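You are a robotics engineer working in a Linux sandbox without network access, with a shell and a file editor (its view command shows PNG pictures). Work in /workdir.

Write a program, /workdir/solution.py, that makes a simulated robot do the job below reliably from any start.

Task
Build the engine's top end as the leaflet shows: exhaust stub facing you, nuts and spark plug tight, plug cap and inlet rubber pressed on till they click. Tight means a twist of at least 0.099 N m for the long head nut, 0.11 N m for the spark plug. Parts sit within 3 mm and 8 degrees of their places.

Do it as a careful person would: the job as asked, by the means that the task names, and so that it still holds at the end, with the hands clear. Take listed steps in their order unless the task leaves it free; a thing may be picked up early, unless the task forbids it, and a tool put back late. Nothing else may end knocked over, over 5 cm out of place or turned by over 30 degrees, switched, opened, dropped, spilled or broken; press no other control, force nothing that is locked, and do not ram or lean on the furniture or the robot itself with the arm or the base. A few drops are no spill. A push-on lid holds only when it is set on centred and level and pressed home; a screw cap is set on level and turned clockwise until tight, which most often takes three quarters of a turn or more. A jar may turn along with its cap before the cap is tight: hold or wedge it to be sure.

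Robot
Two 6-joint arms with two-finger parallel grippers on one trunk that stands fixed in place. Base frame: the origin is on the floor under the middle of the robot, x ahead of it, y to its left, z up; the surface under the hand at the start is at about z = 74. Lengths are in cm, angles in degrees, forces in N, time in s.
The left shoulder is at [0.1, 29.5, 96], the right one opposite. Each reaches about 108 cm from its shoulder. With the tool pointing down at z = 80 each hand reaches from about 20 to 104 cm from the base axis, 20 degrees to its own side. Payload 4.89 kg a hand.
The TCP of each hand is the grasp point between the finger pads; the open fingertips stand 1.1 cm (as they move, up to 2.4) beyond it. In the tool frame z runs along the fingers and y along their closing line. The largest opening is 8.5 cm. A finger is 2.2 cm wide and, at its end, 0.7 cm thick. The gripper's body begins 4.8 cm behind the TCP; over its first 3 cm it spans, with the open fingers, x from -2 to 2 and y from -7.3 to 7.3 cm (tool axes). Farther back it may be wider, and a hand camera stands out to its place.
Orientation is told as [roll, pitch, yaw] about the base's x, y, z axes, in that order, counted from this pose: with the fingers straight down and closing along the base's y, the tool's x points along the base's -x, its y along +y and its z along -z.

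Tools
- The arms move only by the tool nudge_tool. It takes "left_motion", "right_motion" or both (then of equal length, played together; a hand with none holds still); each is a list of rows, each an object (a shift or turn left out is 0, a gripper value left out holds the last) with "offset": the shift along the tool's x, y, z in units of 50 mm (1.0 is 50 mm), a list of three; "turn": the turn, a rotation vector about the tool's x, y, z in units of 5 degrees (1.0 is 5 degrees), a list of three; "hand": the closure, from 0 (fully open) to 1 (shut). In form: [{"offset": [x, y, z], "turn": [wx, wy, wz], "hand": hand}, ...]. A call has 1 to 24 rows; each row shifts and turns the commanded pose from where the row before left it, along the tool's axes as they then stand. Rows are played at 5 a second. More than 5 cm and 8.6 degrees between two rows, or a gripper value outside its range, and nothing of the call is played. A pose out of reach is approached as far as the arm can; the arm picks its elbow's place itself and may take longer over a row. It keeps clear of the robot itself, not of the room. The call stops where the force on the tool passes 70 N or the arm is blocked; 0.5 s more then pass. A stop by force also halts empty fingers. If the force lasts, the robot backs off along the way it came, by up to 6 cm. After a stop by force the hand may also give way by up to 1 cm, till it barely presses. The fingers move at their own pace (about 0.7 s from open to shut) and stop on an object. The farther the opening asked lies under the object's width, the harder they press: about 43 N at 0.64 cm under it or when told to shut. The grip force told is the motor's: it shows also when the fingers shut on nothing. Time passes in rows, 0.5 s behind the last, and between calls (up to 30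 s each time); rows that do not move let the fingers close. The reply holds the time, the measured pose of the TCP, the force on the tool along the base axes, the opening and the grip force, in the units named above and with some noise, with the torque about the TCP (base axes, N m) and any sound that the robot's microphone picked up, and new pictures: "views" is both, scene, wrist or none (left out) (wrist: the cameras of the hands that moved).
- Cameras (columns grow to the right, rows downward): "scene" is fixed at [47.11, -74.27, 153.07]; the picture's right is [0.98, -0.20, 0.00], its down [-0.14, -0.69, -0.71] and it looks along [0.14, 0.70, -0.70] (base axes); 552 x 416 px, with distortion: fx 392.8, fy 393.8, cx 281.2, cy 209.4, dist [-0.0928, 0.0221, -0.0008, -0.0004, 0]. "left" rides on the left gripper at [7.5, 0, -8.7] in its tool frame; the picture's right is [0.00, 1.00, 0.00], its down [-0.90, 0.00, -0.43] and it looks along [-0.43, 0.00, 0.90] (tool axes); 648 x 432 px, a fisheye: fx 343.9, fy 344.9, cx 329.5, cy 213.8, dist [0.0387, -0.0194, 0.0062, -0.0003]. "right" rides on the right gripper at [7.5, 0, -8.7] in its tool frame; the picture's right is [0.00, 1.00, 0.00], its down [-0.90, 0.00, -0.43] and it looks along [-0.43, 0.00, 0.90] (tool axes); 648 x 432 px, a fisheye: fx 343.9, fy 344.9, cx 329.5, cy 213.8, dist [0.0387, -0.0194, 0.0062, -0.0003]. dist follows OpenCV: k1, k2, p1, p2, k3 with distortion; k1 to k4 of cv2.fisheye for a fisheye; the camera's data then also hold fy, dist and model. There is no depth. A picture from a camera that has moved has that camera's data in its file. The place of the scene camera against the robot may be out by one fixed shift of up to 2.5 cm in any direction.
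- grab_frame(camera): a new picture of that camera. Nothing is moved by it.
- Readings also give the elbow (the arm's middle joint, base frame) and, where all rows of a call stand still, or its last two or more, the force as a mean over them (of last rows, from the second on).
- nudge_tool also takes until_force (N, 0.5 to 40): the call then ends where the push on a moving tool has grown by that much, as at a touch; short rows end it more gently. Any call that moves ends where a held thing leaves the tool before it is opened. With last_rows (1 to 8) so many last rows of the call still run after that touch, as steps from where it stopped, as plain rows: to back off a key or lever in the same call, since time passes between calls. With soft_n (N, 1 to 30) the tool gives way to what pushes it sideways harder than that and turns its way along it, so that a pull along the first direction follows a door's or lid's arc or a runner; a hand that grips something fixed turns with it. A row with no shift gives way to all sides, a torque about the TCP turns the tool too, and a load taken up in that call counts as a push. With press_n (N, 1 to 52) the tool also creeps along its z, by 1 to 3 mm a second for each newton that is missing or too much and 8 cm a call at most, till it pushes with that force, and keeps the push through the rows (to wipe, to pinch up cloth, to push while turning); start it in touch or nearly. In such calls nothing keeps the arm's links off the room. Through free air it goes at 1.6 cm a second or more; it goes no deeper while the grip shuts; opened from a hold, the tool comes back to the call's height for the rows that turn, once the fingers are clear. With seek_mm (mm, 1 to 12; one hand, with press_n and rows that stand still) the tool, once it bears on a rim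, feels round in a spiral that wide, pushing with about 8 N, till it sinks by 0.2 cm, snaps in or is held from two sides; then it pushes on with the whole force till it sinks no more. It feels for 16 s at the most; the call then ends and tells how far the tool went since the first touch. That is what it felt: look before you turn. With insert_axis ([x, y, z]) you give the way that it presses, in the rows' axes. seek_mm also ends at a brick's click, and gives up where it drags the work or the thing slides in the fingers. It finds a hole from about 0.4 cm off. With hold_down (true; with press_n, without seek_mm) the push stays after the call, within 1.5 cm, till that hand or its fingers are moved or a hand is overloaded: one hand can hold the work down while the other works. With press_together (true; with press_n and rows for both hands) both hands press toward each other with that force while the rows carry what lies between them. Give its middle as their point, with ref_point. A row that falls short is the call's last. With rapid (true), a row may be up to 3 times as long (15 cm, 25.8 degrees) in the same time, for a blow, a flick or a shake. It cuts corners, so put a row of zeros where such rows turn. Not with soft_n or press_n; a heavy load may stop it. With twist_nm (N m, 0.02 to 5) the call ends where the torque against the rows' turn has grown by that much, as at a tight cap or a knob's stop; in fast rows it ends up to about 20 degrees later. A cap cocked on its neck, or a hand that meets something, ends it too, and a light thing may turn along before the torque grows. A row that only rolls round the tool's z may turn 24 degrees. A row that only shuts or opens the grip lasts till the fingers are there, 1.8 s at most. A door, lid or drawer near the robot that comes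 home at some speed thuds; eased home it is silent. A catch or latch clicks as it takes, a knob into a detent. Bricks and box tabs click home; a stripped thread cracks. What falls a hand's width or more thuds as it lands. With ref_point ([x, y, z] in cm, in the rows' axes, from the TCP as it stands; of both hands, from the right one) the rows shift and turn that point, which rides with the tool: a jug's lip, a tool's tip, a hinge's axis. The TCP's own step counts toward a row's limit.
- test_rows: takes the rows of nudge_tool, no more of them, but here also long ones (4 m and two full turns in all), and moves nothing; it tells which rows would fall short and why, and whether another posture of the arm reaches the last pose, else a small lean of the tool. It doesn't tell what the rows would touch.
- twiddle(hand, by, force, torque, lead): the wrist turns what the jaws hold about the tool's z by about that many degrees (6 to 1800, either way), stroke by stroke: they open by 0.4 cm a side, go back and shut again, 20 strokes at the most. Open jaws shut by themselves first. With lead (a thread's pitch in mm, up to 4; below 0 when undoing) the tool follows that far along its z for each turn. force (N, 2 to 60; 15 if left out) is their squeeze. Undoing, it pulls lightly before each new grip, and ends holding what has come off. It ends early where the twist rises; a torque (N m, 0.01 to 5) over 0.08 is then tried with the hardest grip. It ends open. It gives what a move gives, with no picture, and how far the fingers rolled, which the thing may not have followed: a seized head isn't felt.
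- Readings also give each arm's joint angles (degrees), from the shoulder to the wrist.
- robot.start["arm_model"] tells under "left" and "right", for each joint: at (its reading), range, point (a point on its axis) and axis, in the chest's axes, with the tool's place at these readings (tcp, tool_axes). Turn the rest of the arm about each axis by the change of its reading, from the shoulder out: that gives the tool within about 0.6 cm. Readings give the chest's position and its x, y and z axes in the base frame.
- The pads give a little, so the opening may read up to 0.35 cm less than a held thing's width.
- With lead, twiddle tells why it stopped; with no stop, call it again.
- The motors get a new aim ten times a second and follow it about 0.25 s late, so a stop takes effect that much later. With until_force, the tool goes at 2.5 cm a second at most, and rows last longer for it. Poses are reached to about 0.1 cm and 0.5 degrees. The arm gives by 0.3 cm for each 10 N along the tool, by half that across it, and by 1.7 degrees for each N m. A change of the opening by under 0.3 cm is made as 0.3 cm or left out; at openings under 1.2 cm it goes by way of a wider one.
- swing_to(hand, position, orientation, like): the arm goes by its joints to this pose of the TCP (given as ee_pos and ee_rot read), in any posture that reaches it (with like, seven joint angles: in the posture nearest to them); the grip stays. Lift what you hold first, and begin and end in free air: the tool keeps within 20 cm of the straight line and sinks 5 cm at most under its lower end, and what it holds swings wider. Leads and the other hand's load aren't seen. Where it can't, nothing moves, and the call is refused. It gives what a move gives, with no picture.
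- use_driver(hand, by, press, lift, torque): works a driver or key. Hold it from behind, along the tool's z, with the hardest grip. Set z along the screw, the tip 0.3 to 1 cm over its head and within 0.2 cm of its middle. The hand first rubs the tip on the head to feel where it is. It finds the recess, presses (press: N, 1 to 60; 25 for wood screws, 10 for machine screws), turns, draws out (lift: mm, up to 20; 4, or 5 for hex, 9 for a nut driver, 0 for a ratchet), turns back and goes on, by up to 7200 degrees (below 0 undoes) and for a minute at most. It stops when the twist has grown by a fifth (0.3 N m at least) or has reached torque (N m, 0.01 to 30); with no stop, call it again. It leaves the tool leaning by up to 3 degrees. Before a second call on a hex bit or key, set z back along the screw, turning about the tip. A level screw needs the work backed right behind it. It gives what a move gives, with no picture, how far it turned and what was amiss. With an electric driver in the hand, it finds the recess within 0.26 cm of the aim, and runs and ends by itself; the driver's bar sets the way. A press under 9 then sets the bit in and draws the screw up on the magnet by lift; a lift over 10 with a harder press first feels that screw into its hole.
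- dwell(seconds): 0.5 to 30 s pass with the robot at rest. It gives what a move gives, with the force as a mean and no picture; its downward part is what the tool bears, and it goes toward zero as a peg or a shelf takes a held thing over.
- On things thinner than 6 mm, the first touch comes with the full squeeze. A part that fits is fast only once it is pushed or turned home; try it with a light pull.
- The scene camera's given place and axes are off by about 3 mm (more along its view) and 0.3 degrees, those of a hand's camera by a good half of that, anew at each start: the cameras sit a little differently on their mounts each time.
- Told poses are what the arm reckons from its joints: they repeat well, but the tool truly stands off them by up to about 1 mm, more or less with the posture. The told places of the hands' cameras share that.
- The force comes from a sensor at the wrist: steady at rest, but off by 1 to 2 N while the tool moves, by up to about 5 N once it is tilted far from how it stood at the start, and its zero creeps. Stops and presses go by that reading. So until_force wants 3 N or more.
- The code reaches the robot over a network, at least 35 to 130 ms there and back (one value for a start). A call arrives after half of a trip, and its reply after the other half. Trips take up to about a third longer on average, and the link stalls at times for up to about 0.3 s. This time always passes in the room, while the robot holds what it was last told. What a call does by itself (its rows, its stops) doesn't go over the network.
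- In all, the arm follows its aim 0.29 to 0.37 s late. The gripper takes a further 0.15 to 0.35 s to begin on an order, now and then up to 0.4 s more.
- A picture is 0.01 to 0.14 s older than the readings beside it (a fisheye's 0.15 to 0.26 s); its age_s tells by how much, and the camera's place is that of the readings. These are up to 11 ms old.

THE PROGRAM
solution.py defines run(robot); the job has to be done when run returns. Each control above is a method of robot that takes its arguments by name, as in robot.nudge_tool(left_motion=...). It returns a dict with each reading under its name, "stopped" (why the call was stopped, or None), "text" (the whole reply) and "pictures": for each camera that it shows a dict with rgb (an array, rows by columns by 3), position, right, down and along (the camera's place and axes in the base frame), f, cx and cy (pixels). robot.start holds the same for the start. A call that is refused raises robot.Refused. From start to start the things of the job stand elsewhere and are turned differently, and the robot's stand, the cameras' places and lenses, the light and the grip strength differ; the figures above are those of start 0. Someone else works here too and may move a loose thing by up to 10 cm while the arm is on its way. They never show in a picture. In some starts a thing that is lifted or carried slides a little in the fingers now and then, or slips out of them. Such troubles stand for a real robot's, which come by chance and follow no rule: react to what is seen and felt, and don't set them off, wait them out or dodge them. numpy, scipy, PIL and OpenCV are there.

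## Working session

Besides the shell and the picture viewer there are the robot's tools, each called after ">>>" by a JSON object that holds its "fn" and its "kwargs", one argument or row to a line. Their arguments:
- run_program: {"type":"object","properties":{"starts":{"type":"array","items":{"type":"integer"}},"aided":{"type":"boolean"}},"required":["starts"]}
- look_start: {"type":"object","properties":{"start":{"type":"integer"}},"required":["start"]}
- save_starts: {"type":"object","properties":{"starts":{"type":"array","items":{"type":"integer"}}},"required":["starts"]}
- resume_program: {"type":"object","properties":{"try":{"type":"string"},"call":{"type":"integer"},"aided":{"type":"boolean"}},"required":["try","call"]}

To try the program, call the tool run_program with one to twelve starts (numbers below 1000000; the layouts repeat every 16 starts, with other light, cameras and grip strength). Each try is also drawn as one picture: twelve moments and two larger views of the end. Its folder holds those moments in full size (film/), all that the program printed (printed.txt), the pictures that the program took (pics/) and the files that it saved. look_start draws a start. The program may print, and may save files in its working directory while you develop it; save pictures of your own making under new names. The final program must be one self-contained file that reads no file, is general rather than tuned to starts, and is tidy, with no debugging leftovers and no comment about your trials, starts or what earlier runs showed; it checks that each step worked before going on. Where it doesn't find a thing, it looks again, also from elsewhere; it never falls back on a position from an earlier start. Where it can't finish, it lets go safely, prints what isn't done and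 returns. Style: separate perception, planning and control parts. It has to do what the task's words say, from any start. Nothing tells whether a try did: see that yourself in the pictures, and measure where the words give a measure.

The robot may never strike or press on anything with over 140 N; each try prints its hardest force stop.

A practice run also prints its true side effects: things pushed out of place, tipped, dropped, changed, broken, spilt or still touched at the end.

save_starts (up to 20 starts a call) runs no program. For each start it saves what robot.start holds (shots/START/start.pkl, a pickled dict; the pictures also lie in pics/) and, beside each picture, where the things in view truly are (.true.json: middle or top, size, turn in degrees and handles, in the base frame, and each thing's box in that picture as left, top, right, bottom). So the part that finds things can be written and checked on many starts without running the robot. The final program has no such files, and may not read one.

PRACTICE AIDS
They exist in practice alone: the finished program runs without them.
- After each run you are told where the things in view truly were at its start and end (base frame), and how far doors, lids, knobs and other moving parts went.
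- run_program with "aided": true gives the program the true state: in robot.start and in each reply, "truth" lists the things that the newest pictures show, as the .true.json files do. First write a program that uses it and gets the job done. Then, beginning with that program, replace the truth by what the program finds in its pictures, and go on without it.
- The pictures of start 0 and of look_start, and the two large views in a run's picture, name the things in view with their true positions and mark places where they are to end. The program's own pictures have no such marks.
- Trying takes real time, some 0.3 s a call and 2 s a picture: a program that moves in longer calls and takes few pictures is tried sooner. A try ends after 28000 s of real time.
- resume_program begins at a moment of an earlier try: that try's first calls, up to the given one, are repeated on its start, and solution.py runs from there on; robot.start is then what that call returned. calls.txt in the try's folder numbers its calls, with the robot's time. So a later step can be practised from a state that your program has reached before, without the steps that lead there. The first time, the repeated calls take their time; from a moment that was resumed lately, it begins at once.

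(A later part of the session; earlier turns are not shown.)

>>> {"fn": "run_program", "kwargs": {
  "starts": [49,43,37,46,48,50,52,54],
  "aided": true
}}

```text
start 49: the program ran to its end; ended at 4141 s after 1491 calls; force stops 1, the hardest at 70 N; side effects: none; picture: runs/029_start49/film.png
truly, at the start (base frame, cm): green base gasket middle [87.1, 20.5, 75.8], turned -94.0 degrees; copper head gasket middle [88.1, 34.4, 75.8], turned -94.0 degrees; cylinder barrel middle [65.3, 16.6, 77.4], turned -162.0 degrees; cylinder head middle [67.7, 37.0, 75.3], turned 176.0 degrees; dowel sleeve middle [68.7, -24.7, 75.7], turned 47.0 degrees; dowel sleeve middle [63.1, -6.2, 74.8], turned -151.0 degrees; head washer middle [71.5, -21.0, 75.8], turned -90.0 degrees; head washer middle [71.6, -26.5, 75.8], turned -90.0 degrees; head washer middle [71.6, -32.0, 75.8], turned -90.0 degrees; head washer middle [71.6, -37.5, 75.8], turned -90.0 degrees; long head nut middle [62.9, -47.8, 74.6], turned -65.0 degrees; long head nut middle [80.8, -17.7, 75.5], turned 91.0 degrees; long head nut middle [85.3, -44.4, 74.6], turned -93.0 degrees; spark plug middle [56.3, -17.3, 75.0], turned 105.0 degrees; red plug cap middle [83.3, -16.0, 75.6], turned 147.0 degrees; inlet rubber middle [59.6, -35.9, 76.0], turned -156.0 degrees
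truly, at the end (base frame, cm): green base gasket middle [79.5, 3.1, 87.9], turned -90.0 degrees; cylinder barrel middle [78.2, 3.0, 91.4], turned -89.0 degrees; cylinder head middle [79.5, 3.0, 96.3], turned 90.0 degrees; head washer middle [75.2, -12.9, 74.1], turned 7.0 degrees; head washer middle [76.6, 5.9, 96.3], turned -147.0 degrees; head washer middle [82.3, 0.1, 96.3], turned 91.0 degrees; head washer middle [79.2, -12.8, 74.1], turned 60.0 degrees; long head nut middle [82.4, 0.1, 97.8], turned -95.0 degrees; long head nut middle [82.1, -15.2, 74.6], turned 102.0 degrees; long head nut middle [76.6, 5.9, 97.8], turned -90.0 degrees; spark plug middle [79.5, 3.0, 99.3], turned -174.0 degrees; red plug cap middle [90.2, -13.2, 75.0], turned -70.0 degrees; inlet rubber middle [79.5, -6.8, 87.5], turned -120.0 degrees
The top end is built.
calls 1491 views 302 real 5269 cpu 1237

start 43: the program ran to its end; ended at 3792 s after 1443 calls; force stops 0; side effects: none; picture: runs/029_start43/film.png
truly, at the start (base frame, cm): green base gasket middle [79.5, 22.7, 75.8], turned -87.0 degrees; copper head gasket middle [78.9, 36.7, 75.8], turned -87.0 degrees; cylinder barrel middle [60.5, 18.2, 77.4], turned 112.0 degrees; cylinder head middle [64.4, 35.4, 75.3], turned -100.0 degrees; dowel sleeve middle [90.5, -6.6, 74.8], turned 90.0 degrees; dowel sleeve middle [84.7, -37.7, 74.8], turned 10.0 degrees; head washer middle [63.4, -21.6, 75.8], turned -92.0 degrees; head washer middle [63.2, -27.1, 75.8], turned -92.0 degrees; head washer middle [63.0, -32.6, 75.8], turned -92.0 degrees; head washer middle [62.8, -38.1, 75.8], turned -92.0 degrees; long head nut middle [82.2, -3.5, 74.6], turned -6.0 degrees; long head nut middle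 [90.0, -23.4, 74.6], turned -44.0 degrees; long head nut middle [83.5, -20.2, 74.6], turned -14.0 degrees; long head nut middle [67.0, -6.4, 74.6], turned 163.0 degrees; spark plug middle [88.1, 5.9, 75.0], turned 161.0 degrees; red plug cap middle [88.6, -13.9, 75.0], turned 122.0 degrees
truly, at the end (base frame, cm): green base gasket middle [74.5, 3.0, 87.9], turned 0.0 degrees; copper head gasket middle [94.6, 31.7, 74.1], turned -156.0 degrees; cylinder barrel middle [73.3, 3.0, 91.4], turned -91.0 degrees; cylinder head middle [74.5, 2.9, 96.1], turned -91.0 degrees; head washer middle [71.6, 5.9, 96.1], turned -87.0 degrees; head washer middle [77.4, 5.9, 96.1], turned 91.0 degrees; head washer middle [71.6, 0.1, 96.1], turned -91.0 degrees; head washer middle [77.4, 0.1, 96.1], turned -91.0 degrees; long head nut middle [77.4, 5.9, 97.6], turned 51.0 degrees; long head nut middle [71.6, 5.9, 97.6], turned 1.0 degrees; long head nut middle [77.4, 0.1, 97.6], turned -52.0 degrees; long head nut middle [75.1, -3.7, 86.3], turned 8.0 degrees; spark plug middle [74.5, 2.9, 99.2], turned -165.0 degrees; red plug cap middle [74.5, 2.9, 101.2], turned -68.0 degrees; inlet rubber middle [74.5, -6.8, 87.5], turned 8.0 degrees
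The top end is built.
calls 1443 views 273 real 4893 cpu 690

start 37: the program ran to its end; ended at 1708 s after 623 calls; force stops 0; side effects: none; picture: runs/029_start37/film.png
truly, at the start (base frame, cm): green base gasket middle [90.6, 22.8, 75.8], turned -88.0 degrees; copper head gasket middle [90.0, 36.8, 75.8], turned -88.0 degrees; cylinder barrel middle [70.2, 22.2, 77.4], turned -164.0 degrees; cylinder head middle [71.3, 39.0, 75.3], turned -116.0 degrees; dowel sleeve middle [66.4, 0.7, 74.8], turned 141.0 degrees; dowel sleeve middle [62.7, -29.2, 74.8], turned -41.0 degrees; head washer middle [76.0, -22.0, 75.8], turned -90.0 degrees; head washer middle [76.0, -27.5, 75.8], turned -90.0 degrees; head washer middle [76.0, -33.0, 75.8], turned -90.0 degrees; head washer middle [76.0, -38.5, 75.8], turned -90.0 degrees; long head nut middle [78.5, -2.0, 75.4], turned -178.0 degrees; long head nut middle [71.5, -34.3, 75.5], turned 79.0 degrees; long head nut middle [73.0, -4.0, 74.6], turned 120.0 degrees; long head nut middle [95.6, -18.7, 74.6], turned 21.0 degrees; spark plug middle [89.2, -38.0, 75.9], turned -150.0 degrees; red plug cap middle [65.1, -13.9, 75.0], turned -49.0 degrees
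truly, at the end (base frame, cm): 
Stopped: the barrel is not where it seemed to be. Not done: barrel, copper gasket, head, washer, washer, washer, washer, head nut, head nut, head nut, head nut, spark plug, plug cap.
calls 623 views 155 real 2618 cpu 703

start 46: the program ran to its end; ended at 3264 s after 1252 calls; force stops 0; side effects: none; picture: runs/029_start46/film.png
truly, at the start (base frame, cm): green base gasket middle [72.9, 11.4, 75.8], turned -95.0 degrees; copper head gasket middle [74.1, 25.3, 75.8], turned -95.0 degrees; cylinder barrel middle [46.8, -2.9, 77.4], turned -128.0 degrees; cylinder head middle [48.4, 26.0, 75.3], turned 37.0 degrees; dowel sleeve middle [56.8, 2.2, 74.8], turned -152.0 degrees; dowel sleeve middle [52.7, -16.4, 74.8], turned -54.0 degrees; head washer middle [54.6, -34.6, 75.8], turned -95.0 degrees; head washer middle [54.1, -40.1, 75.8], turned -95.0 degrees; head washer middle [53.6, -45.6, 75.8], turned -95.0 degrees; head washer middle [53.1, -51.1, 75.8], turned -95.0 degrees; long head nut middle [63.8, -23.1, 74.6], turned -104.0 degrees; long head nut middle [74.8, -16.8, 74.6], turned -108.0 degrees; long head nut middle [75.4, -5.7, 74.6], turned -31.0 degrees; long head nut middle [44.4, -18.5, 74.6], turned -52.0 degrees; spark plug middle [41.7, -33.8, 75.0], turned -63.0 degrees; red plug cap middle [45.1, -44.0, 75.9], turned -148.0 degrees
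truly, at the end (base frame, cm): 
The top end is built.
calls 1252 views 240 real 4057 cpu 647

start 48: the program ran to its end; ended at 4445 s after 1602 calls; force stops 0; side effects: none; picture: runs/029_start48/film.png
truly, at the start (base frame, cm): green base gasket middle [76.5, 23.3, 75.8], turned -76.0 degrees; copper head gasket middle [73.1, 36.9, 75.8], turned -76.0 degrees; cylinder barrel middle [54.4, 16.9, 77.4], turned -113.0 degrees; cylinder head middle [55.7, 35.2, 75.3], turned 46.0 degrees; dowel sleeve middle [78.3, -27.1, 75.7], turned 19.0 degrees; dowel sleeve middle [45.9, -21.7, 74.8], turned 155.0 degrees; head washer middle [67.4, -27.7, 75.8], turned -82.0 degrees; head washer middle [68.2, -33.2, 75.8], turned -82.0 degrees; head washer middle [69.0, -38.6, 75.8], turned -82.0 degrees; head washer middle [69.8, -44.1, 75.8], turned -82.0 degrees; long head nut middle [50.8, -21.2, 74.6], turned 38.0 degrees; long head nut middle [78.8, -5.7, 74.6], turned -177.0 degrees; long head nut middle [56.9, -8.5, 74.6], turned 151.0 degrees; long head nut middle [83.3, -4.0, 74.6], turned 151.0 degrees; spark plug middle [60.9, 2.5, 75.0], turned 165.0 degrees; red plug cap middle [59.4, -40.5, 75.9], turned -47.0 degrees
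truly, at the end (base frame, cm): green base gasket middle [69.5, 3.0, 87.9], turned -90.0 degrees; cylinder barrel middle [68.3, 3.0, 91.4], turned -89.0 degrees; cylinder head middle [69.6, 3.0, 96.3], turned -90.0 degrees; head washer middle [66.6, 5.9, 96.3], turned -109.0 degrees; head washer middle [73.3, -16.6, 74.1], turned -136.0 degrees; head washer middle [89.8, 5.8, 74.1], turned -36.0 degrees; long head nut middle [66.6, 0.1, 97.6], turned -132.0 degrees; long head nut middle [72.4, 5.9, 97.6], turned -60.0 degrees; long head nut middle [72.4, 0.1, 97.8], turned 72.0 degrees; long head nut middle [66.6, 5.9, 97.8], turned -107.0 degrees; spark plug middle [69.6, 3.0, 99.3], turned -119.0 degrees; red plug cap middle [69.6, 3.0, 101.4], turned -61.0 degrees; inlet rubber middle [69.5, -6.8, 87.5], turned -9.0 degrees
The top end is built.
calls 1602 views 304 real 6028 cpu 1569

start 50: the program ran to its end; ended at 3265 s after 1209 calls; force stops 0; side effects: dowel on the floor; picture: runs/029_start50/film.png
truly, at the start (base frame, cm): green base gasket middle [83.8, 23.7, 75.8], turned -97.0 degrees; copper head gasket middle [85.4, 37.6, 75.8], turned -97.0 degrees; cylinder barrel middle [63.2, 18.1, 77.4], turned -108.0 degrees; cylinder head middle [64.8, 33.4, 75.3], turned -42.0 degrees; dowel sleeve middle [67.1, -6.7, 74.6], turned 90.0 degrees; dowel sleeve middle [88.8, -39.3, 75.7], turned -174.0 degrees; head washer middle [74.8, -25.4, 75.8], turned -109.0 degrees; head washer middle [73.0, -30.6, 75.8], turned -109.0 degrees; head washer middle [71.2, -35.8, 75.8], turned -109.0 degrees; head washer middle [69.4, -41.0, 75.8], turned -109.0 degrees; long head nut middle [54.1, -1.4, 74.6], turned -12.0 degrees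; long head nut middle [87.3, -26.9, 75.5], turned -117.0 degrees; long head nut middle [64.8, -41.9, 75.5], turned 37.0 degrees; long head nut middle [57.4, -6.9, 74.6], turned 123.0 degrees; spark plug middle [85.6, 9.2, 75.0], turned 31.0 degrees; red plug cap middle [69.8, -47.0, 75.0], turned -100.0 degrees
truly, at the end (base frame, cm): green base gasket middle [74.7, 3.2, 87.9], turned -88.0 degrees; cylinder barrel middle [73.3, 3.0, 91.4], turned -90.0 degrees; cylinder head middle [74.5, 2.9, 96.3], turned -91.0 degrees; head washer middle [70.7, -55.5, 74.1], turned -99.0 degrees; head washer middle [71.6, 5.9, 96.3], turned 87.0 degrees; head washer middle [77.4, 5.8, 96.3], turned 89.0 degrees; long head nut middle [71.6, 0.1, 97.6], turned -114.0 degrees; long head nut middle [71.6, 5.9, 97.8], turned -161.0 degrees; long head nut middle [77.4, 5.9, 97.8], turned -109.0 degrees; long head nut middle [77.4, 0.1, 97.8], turned 94.0 degrees; spark plug middle [74.5, 2.9, 99.3], turned -104.0 degrees; red plug cap middle [74.5, 2.9, 101.4], turned -132.0 degrees; inlet rubber middle [74.5, -6.8, 87.5], turned -165.0 degrees
The top end is built.
calls 1209 views 232 real 5002 cpu 1171

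start 52: the program ran to its end; ended at 3136 s after 1206 calls; force stops 0; side effects: head gasket on the floor; picture: runs/029_start52/film.png
truly, at the start (base frame, cm): green base gasket middle [80.5, 23.6, 75.8], turned -86.0 degrees; copper head gasket middle [79.5, 37.6, 75.8], turned -86.0 degrees; cylinder barrel middle [63.0, 20.4, 77.4], turned -127.0 degrees; cylinder head middle [64.0, 36.4, 75.3], turned -131.0 degrees; dowel sleeve middle [62.6, -6.5, 74.8], turned 108.0 degrees; dowel sleeve middle [66.9, 3.9, 74.8], turned 123.0 degrees; head washer middle [66.0, -22.0, 75.8], turned -90.0 degrees; head washer middle [66.0, -27.5, 75.8], turned -90.0 degrees; head washer middle [66.0, -33.0, 75.8], turned -90.0 degrees; head washer middle [66.0, -38.5, 75.8], turned -90.0 degrees; long head nut middle [68.8, -41.2, 75.5], turned 179.0 degrees; long head nut middle [66.1, -9.2, 74.6], turned 149.0 degrees; long head nut middle [66.3, -15.2, 74.6], turned -147.0 degrees; long head nut middle [58.6, -13.9, 74.6], turned -70.0 degrees; spark plug middle [74.3, -47.5, 75.0], turned 78.0 degrees; red plug cap middle [82.8, -43.9, 75.5], turned -108.0 degrees
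truly, at the end (base frame, cm): green base gasket middle [74.5, 2.9, 87.9], turned 0.0 degrees; cylinder barrel middle [73.2, 3.0, 91.4], turned -90.0 degrees; cylinder head middle [74.5, 2.9, 96.1], turned -90.0 degrees; head washer middle [71.6, 0.0, 96.1], turned -90.0 degrees; long head nut middle [77.4, 5.9, 97.6], turned 150.0 degrees; long head nut middle [71.6, 5.9, 97.6], turned -179.0 degrees; long head nut middle [77.4, 0.1, 97.6], turned -123.0 degrees; long head nut middle [77.4, 5.8, 100.4], turned 29.0 degrees; spark plug middle [74.5, 2.9, 99.2], turned -86.0 degrees; red plug cap middle [74.5, 2.9, 101.2], turned -83.0 degrees; inlet rubber middle [74.5, -6.8, 87.5], turned -42.0 degrees
The top end is built.
calls 1206 views 239 real 4722 cpu 983

start 54: the program ran to its end; ended at 1605 s after 567 calls; force stops 0; side effects: none; picture: runs/029_start54/film.png
truly, at the start (base frame, cm): green base gasket middle [74.1, 23.8, 75.8], turned -79.0 degrees; copper head gasket middle [71.4, 37.6, 75.8], turned -79.0 degrees; cylinder barrel middle [83.6, 8.1, 77.4], turned -173.0 degrees; cylinder head middle [54.7, 12.3, 75.3], turned 106.0 degrees; dowel sleeve middle [56.8, -4.2, 74.8], turned -112.0 degrees; dowel sleeve middle [79.4, -19.7, 75.7], turned 146.0 degrees; head washer middle [61.0, -22.0, 75.8], turned -90.0 degrees; head washer middle [61.0, -27.5, 75.8], turned -90.0 degrees; head washer middle [61.0, -33.0, 75.8], turned -90.0 degrees; head washer middle [61.0, -38.5, 75.8], turned -90.0 degrees; long head nut middle [48.3, -5.5, 74.6], turned -7.0 degrees; long head nut middle [74.8, -17.4, 75.2], turned 90.0 degrees; long head nut middle [52.4, -8.4, 74.6], turned -59.0 degrees; long head nut middle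 [48.5, -22.5, 74.6], turned -116.0 degrees; spark plug middle [66.8, -25.3, 75.9], turned 99.0 degrees; red plug cap middle [83.1, -31.3, 75.0], turned -49.0 degrees
truly, at the end (base frame, cm): green base gasket middle [69.5, 3.0, 87.9], turned -90.0 degrees; copper head gasket middle [70.3, 42.3, 75.8], turned -86.0 degrees; cylinder barrel middle [83.8, 38.6, 77.8], turned 91.0 degrees; cylinder head middle [54.7, 12.3, 75.3], turned 106.0 degrees; dowel sleeve middle [66.6, 5.9, 88.1], turned 88.0 degrees; dowel sleeve middle [72.4, 0.1, 88.1], turned 157.0 degrees; head washer middle [61.0, -22.0, 75.8], turned -90.0 degrees; head washer middle [61.0, -27.5, 75.8], turned -90.0 degrees; head washer middle [61.0, -33.0, 75.8], turned -90.0 degrees; head washer middle [61.0, -38.5, 75.8], turned -90.0 degrees; long head nut middle [48.3, -5.5, 74.6], turned -7.0 degrees; long head nut middle [74.8, -17.4, 75.2], turned 90.0 degrees; long head nut middle [52.4, -8.4, 74.6], turned -59.0 degrees; long head nut middle [48.5, -22.5, 74.6], turned -116.0 degrees; spark plug middle [66.8, -25.3, 75.9], turned 100.0 degrees; red plug cap middle [83.1, -31.3, 75.0], turned -49.0 degrees
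Stopped: no barrel was found. Not done: barrel, copper gasket, head, washer, washer, washer, washer, head nut, head nut, head nut, head nut, spark plug, plug cap.
calls 567 views 135 real 3492 cpu 1201
```

```bash
cd /workdir; ls; wc -l src/*.py; ls runs | tail -20; grep -n "DROP\|RESULT\|SETBACK\|aloft\|shove" runs/029_start*/log.txt | cut -c1-220 | head -120
```

```text
__pycache__
bak
bak.sh
build.py
dev
log.txt
mont.py
pics
pr.sh
runs
shots
solution.py
src
start0
v
   266 src/a_geometry.py
   263 src/b_shapes.py
   197 src/c_fit.py
   290 src/d_find.py
   156 src/e_plan1.py
    40 src/e_plan2_sight.py
   390 src/e_plan3_grasp.py
   232 src/f_control.py
   142 src/g_scout.py
   410 src/h_job.py
  2386 total
021_start41
021_start42
021_start44
021_start45
021_start47
022_start36
023_start36
024_start36
025_start36
026_start36
027_start36
028_start36
029_start37
029_start43
029_start46
029_start48
029_start49
029_start50
029_start52
029_start54
runs/029_start37/log.txt:38:  48  108.0 DROP inlet rubber [84.64 -7.35 95.77] rel [  0.19 -10.15  21.77]
runs/029_start37/log.txt:39:  48  108.0 SETBACK the right arm did not get through (dropped on purpose)
runs/029_start37/log.txt:49:  63  145.4 SETBACK the inlet rubber is not where it seemed to be
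runs/029_start37/log.txt:54:  77  186.0 aloft inlet rubber v[19, 20, 21, 22]: None
runs/029_start37/log.txt:84: 122  321.2 SETBACK the fingers missed the inlet rubber
runs/029_start37/log.txt:95: 138  349.6 SETBACK the inlet rubber slipped out
runs/029_start37/log.txt:117: 170  414.7 RESULT inlet rubber dropped ok
runs/029_start37/log.txt:132: 189  455.9 DROP dowel [ 74.5   -4.6  102.57] rel [-9.95 -7.4  28.57]
runs/029_start37/log.txt:133: 189  455.9 SETBACK the left arm did not get through (dropped on purpose)
runs/029_start37/log.txt:173: 247  606.9 RESULT dowel dropped ok
runs/029_start37/log.txt:189: 268  649.2 DROP dowel [ 80.93 -21.98  95.39] rel [ -3.52 -24.78  21.39]
runs/029_start37/log.txt:190: 268  649.2 SETBACK the right arm did not get through (dropped on purpose)
runs/029_start37/log.txt:201: 282  678.9 SETBACK the dowel is not where it seemed to be
runs/029_start37/log.txt:226: 322  786.3 SETBACK the dowel is not where it seemed to be
runs/029_start37/log.txt:249: 357  881.3 -- shove [69.32 26.24 74.59]
runs/029_start37/log.txt:250: 357  881.3 SETBACK neither hand gets to the part
runs/029_start37/log.txt:256: 364  905.5 -- shove [69.09 26.45 74.59]
runs/029_start37/log.txt:257: 364  905.5 SETBACK neither hand gets to the part
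runs/029_start37/log.txt:263: 372  935.3 -- shove [68.7  26.13 74.59]
runs/029_start37/log.txt:264: 372  935.3 SETBACK neither hand gets to the part
runs/029_start37/log.txt:265: 372  935.3 RESULT dowel dropped FAILED neither hand gets to the part
runs/029_start37/log.txt:280: 393  983.7 DROP green gasket [ 81.03  12.02 107.46] rel [-3.42  9.22 33.46]
runs/029_start37/log.txt:281: 393  983.7 SETBACK the left arm did not get through (dropped on purpose)
runs/029_start37/log.txt:307: 432 1070.0 RESULT green gasket dropped ok
runs/029_start37/log.txt:322: 451 1108.0 DROP barrel [ 78.    17.7  112.23] rel [-6.46 14.9  38.23]
runs/029_start37/log.txt:323: 451 1108.0 SETBACK the left arm did not get through (dropped on purpose)
runs/029_start37/log.txt:334: 466 1153.6 SETBACK the barrel is not where it seemed to be
runs/029_start37/log.txt:358: 506 1293.5 SETBACK the barrel is not where it seemed to be
runs/029_start37/log.txt:382: 544 1429.3 SETBACK the barrel is not where it seemed to be
runs/029_start37/log.txt:406: 583 1567.1 SETBACK the barrel is not where it seemed to be
runs/029_start37/log.txt:430: 622 1692.8 SETBACK the barrel is not where it seemed to be
runs/029_start37/log.txt:431: 622 1692.8 RESULT barrel dropped FAILED the barrel is not where it seemed to be
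runs/029_start43/log.txt:38:  48  104.8 DROP inlet rubber [ 72.81 -25.51  98.27] rel [ -1.65 -28.34  24.27]
runs/029_start43/log.txt:39:  48  104.8 SETBACK the right arm did not get through (dropped on purpose)
runs/029_start43/log.txt:65:  84  176.2 RESULT inlet rubber dropped ok
runs/029_start43/log.txt:100: 138  297.0 RESULT dowel  ok
runs/029_start43/log.txt:116: 158  337.6 DROP dowel [ 78.7   -2.9  108.33] rel [ 4.26 -5.74 34.33]
runs/029_start43/log.txt:117: 158  337.6 SETBACK the right arm did not get through (dropped on purpose)
runs/029_start43/log.txt:128: 172  371.7 SETBACK the dowel is not where it seemed to be
runs/029_start43/log.txt:133: 185  415.4 aloft dowel v[36, 37, 38, 39]: None
runs/029_start43/log.txt:144: 205  497.0 SETBACK the dowel is not where it seemed to be
runs/029_start43/log.txt:198: 287  694.7 RESULT dowel dropped ok
runs/029_start43/log.txt:213: 309  738.7 DROP green gasket [ 74.01  13.98 109.77] rel [-0.41 11.15 35.77]
runs/029_start43/log.txt:214: 309  738.7 SETBACK the left arm did not get through (dropped on purpose)
runs/029_start43/log.txt:229: 330  795.9 -- shove [56.   -3.73 73.97]
runs/029_start43/log.txt:233: 338  830.2 shoved to [56.06 -7.75 73.97]
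runs/029_start43/log.txt:242: 350  851.8 -- shove [56.14 -3.71 74.05]
runs/029_start43/log.txt:246: 355  875.7 shoved to [57.68 -7.43 74.05]
runs/029_start43/log.txt:255: 367  896.5 -- shove [56.15 -3.73 74.06]
runs/029_start43/log.txt:259: 372  920.0 shoved to [56.07 -7.69 74.06]
runs/029_start43/log.txt:276: 398  959.7 SETBACK the green gasket slipped out
runs/029_start43/log.txt:283: 406  976.4 -- shove [56.18 -3.66 74.05]
runs/029_start43/log.txt:287: 413 1002.2 shoved to [57.66 -7.32 74.05]
runs/029_start43/log.txt:296: 425 1022.8 -- shove [56.18 -3.66 74.05]
runs/029_start43/log.txt:300: 430 1047.8 shoved to [57.65 -7.44 74.05]
runs/029_start43/log.txt:309: 442 1069.8 -- shove [56.18 -3.65 74.04]
runs/029_start43/log.txt:313: 447 1094.4 shoved to [57.7  -7.32 74.04]
runs/029_start43/log.txt:322: 459 1115.3 -- shove [56.19 -3.66 74.04]
runs/029_start43/log.txt:326: 466 1140.7 shoved to [56.24 -7.62 74.04]
runs/029_start43/log.txt:327: 466 1140.7 SETBACK the green gasket can only be held in the wrong way
runs/029_start43/log.txt:352: 501 1205.6 RESULT green gasket dropped ok
runs/029_start43/log.txt:376: 532 1300.9 RESULT barrel  ok
runs/029_start43/log.txt:391: 552 1342.6 DROP copper gasket [ 74.91  21.92 101.81] rel [ 0.5  19.09 27.81]
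runs/029_start43/log.txt:392: 552 1342.6 SETBACK the left arm did not get through (dropped on purpose)
runs/029_start43/log.txt:424: 590 1489.0 RESULT copper gasket dropped ok
runs/029_start43/log.txt:455: 629 1663.7 SETBACK the head does not go on
runs/029_start43/log.txt:482: 664 1729.5 RESULT head  ok
runs/029_start43/log.txt:502: 690 1786.7 RESULT washer  ok
runs/029_start43/log.txt:524: 720 1844.9 RESULT washer  ok
runs/029_start43/log.txt:545: 747 1906.5 RESULT washer  ok
runs/029_start43/log.txt:566: 776 1968.9 RESULT washer  ok
runs/029_start43/log.txt:581: 795 2015.3 DROP head nut [ 84.6  -14.38  95.34] rel [ 10.15 -17.22  21.34]
runs/029_start43/log.txt:582: 795 2015.3 SETBACK the right arm did not get through (dropped on purpose)
runs/029_start43/log.txt:637: 864 2231.6 RESULT head nut dropped ok
runs/029_start43/log.txt:668: 904 2328.8 DROP head nut [ 84.63 -11.95  99.81] rel [ 10.18 -14.79  25.81]
runs/029_start43/log.txt:669: 904 2328.8 SETBACK the right arm did not get through (dropped on purpose)
runs/029_start43/log.txt:737: 996 2617.1 RESULT head nut dropped ok
runs/029_start43/log.txt:750:1011 2658.0 SETBACK the fingers met something on their way down
runs/029_start43/log.txt:761:1024 2684.3 SETBACK the fingers met something on their way down
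runs/029_start43/log.txt:767:1030 2696.5 -- shove [66.87 -6.41 74.58]
runs/029_start43/log.txt:771:1038 2751.7 shoved to [ 66.81 -14.5   74.58]
runs/029_start43/log.txt:786:1059 2799.7 DROP head nut [ 70.7   -1.06 110.27] rel [-3.74 -3.89 36.27]
runs/029_start43/log.txt:787:1059 2799.7 SETBACK the right arm did not get through (dropped on purpose)
runs/029_start43/log.txt:798:1078 2859.7 SETBACK the head nut is not where it seemed to be
runs/029_start43/log.txt:811:1095 2910.4 SETBACK the right arm did not get through (stopped in row 1 (right hand): the held thing left the tool; the commanded pose is now the measured one)
runs/029_start43/log.txt:874:1175 3153.4 RESULT head nut dropped ok
runs/029_start43/log.txt:888:1201 3202.5 SETBACK no head nut was found
runs/029_start43/log.txt:900:1227 3258.0 SETBACK no head nut was found
runs/029_start43/log.txt:912:1253 3309.5 SETBACK no head nut was found
runs/029_start43/log.txt:924:1279 3364.8 SETBACK no head nut was found
runs/029_start43/log.txt:943:1318 3462.1 SETBACK the head nut is not where it seemed to be
runs/029_start43/log.txt:955:1344 3527.1 SETBACK no head nut was found
runs/029_start43/log.txt:956:1344 3527.1 RESULT head nut dropped FAILED no head nut was found
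runs/029_start43/log.txt:1002:1399 3689.8 RESULT spark plug  ok
runs/029_start43/log.txt:1034:1442 3786.7 RESULT plug cap  ok
runs/029_start46/log.txt:38:  50  117.7 DROP inlet rubber [ 75.36 -27.6   94.86] rel [ 10.87 -20.53  20.86]
runs/029_start46/log.txt:39:  50  117.7 SETBACK the right arm did not get through (dropped on purpose)
runs/029_start46/log.txt:73:  95  217.3 RESULT inlet rubber dropped ok
runs/029_start46/log.txt:88: 117  269.6 DROP dowel [56.62  3.05 94.53] rel [-7.84 10.13 20.53]
runs/029_start46/log.txt:89: 117  269.6 SETBACK the right arm did not get through (dropped on purpose)
runs/029_start46/log.txt:128: 167  396.5 RESULT dowel dropped ok
runs/029_start46/log.txt:144: 185  437.2 DROP dowel [ 55.37 -14.78 107.54] rel [-9.11 -7.7  33.54]
runs/029_start46/log.txt:145: 185  437.2 SETBACK the right arm did not get through (dropped on purpose)
runs/029_start46/log.txt:158: 207  510.0 SETBACK the right arm did not get through (None)
runs/029_start46/log.txt:166: 217  540.8 SETBACK the right arm did not get through (None)
runs/029_start46/log.txt:174: 227  572.2 SETBACK the right arm did not get through (None)
runs/029_start46/log.txt:182: 237  602.0 SETBACK the right arm did not get through (None)
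runs/029_start46/log.txt:190: 247  634.7 SETBACK the right arm did not get through (None)
runs/029_start46/log.txt:192: 247  634.7 RESULT dowel dropped FAILED the right arm did not get through (None)
runs/029_start46/log.txt:207: 268  683.9 DROP green gasket [ 66.43  10.65 108.41] rel [ 1.97 17.72 34.41]
runs/029_start46/log.txt:208: 268  683.9 SETBACK the left arm did not get through (dropped on purpose)
runs/029_start46/log.txt:219: 283  719.7 SETBACK the green gasket is not where it seemed to be
runs/029_start46/log.txt:237: 308  770.1 SETBACK no green gasket was found
runs/029_start46/log.txt:255: 334  829.3 SETBACK no green gasket was found
runs/029_start46/log.txt:285: 378  949.1 SETBACK the right arm did not get through (stopped in row 6 (right hand): the held thing left the tool; the commanded pose is now the measured one)
runs/029_start46/log.txt:298: 389  975.3 SETBACK the green gasket has moved
runs/029_start46/log.txt:299: 389  975.3 RESULT green gasket dropped FAILED the green gasket has moved
runs/029_start46/log.txt:320: 416 1028.8 RESULT barrel  ok
runs/029_start46/log.txt:341: 444 1084.8 RESULT copper gasket  ok
runs/029_start46/log.txt:356: 462 1120.4 DROP head [56.24 14.63 99.35] rel [-8.21 21.71 25.35]
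```

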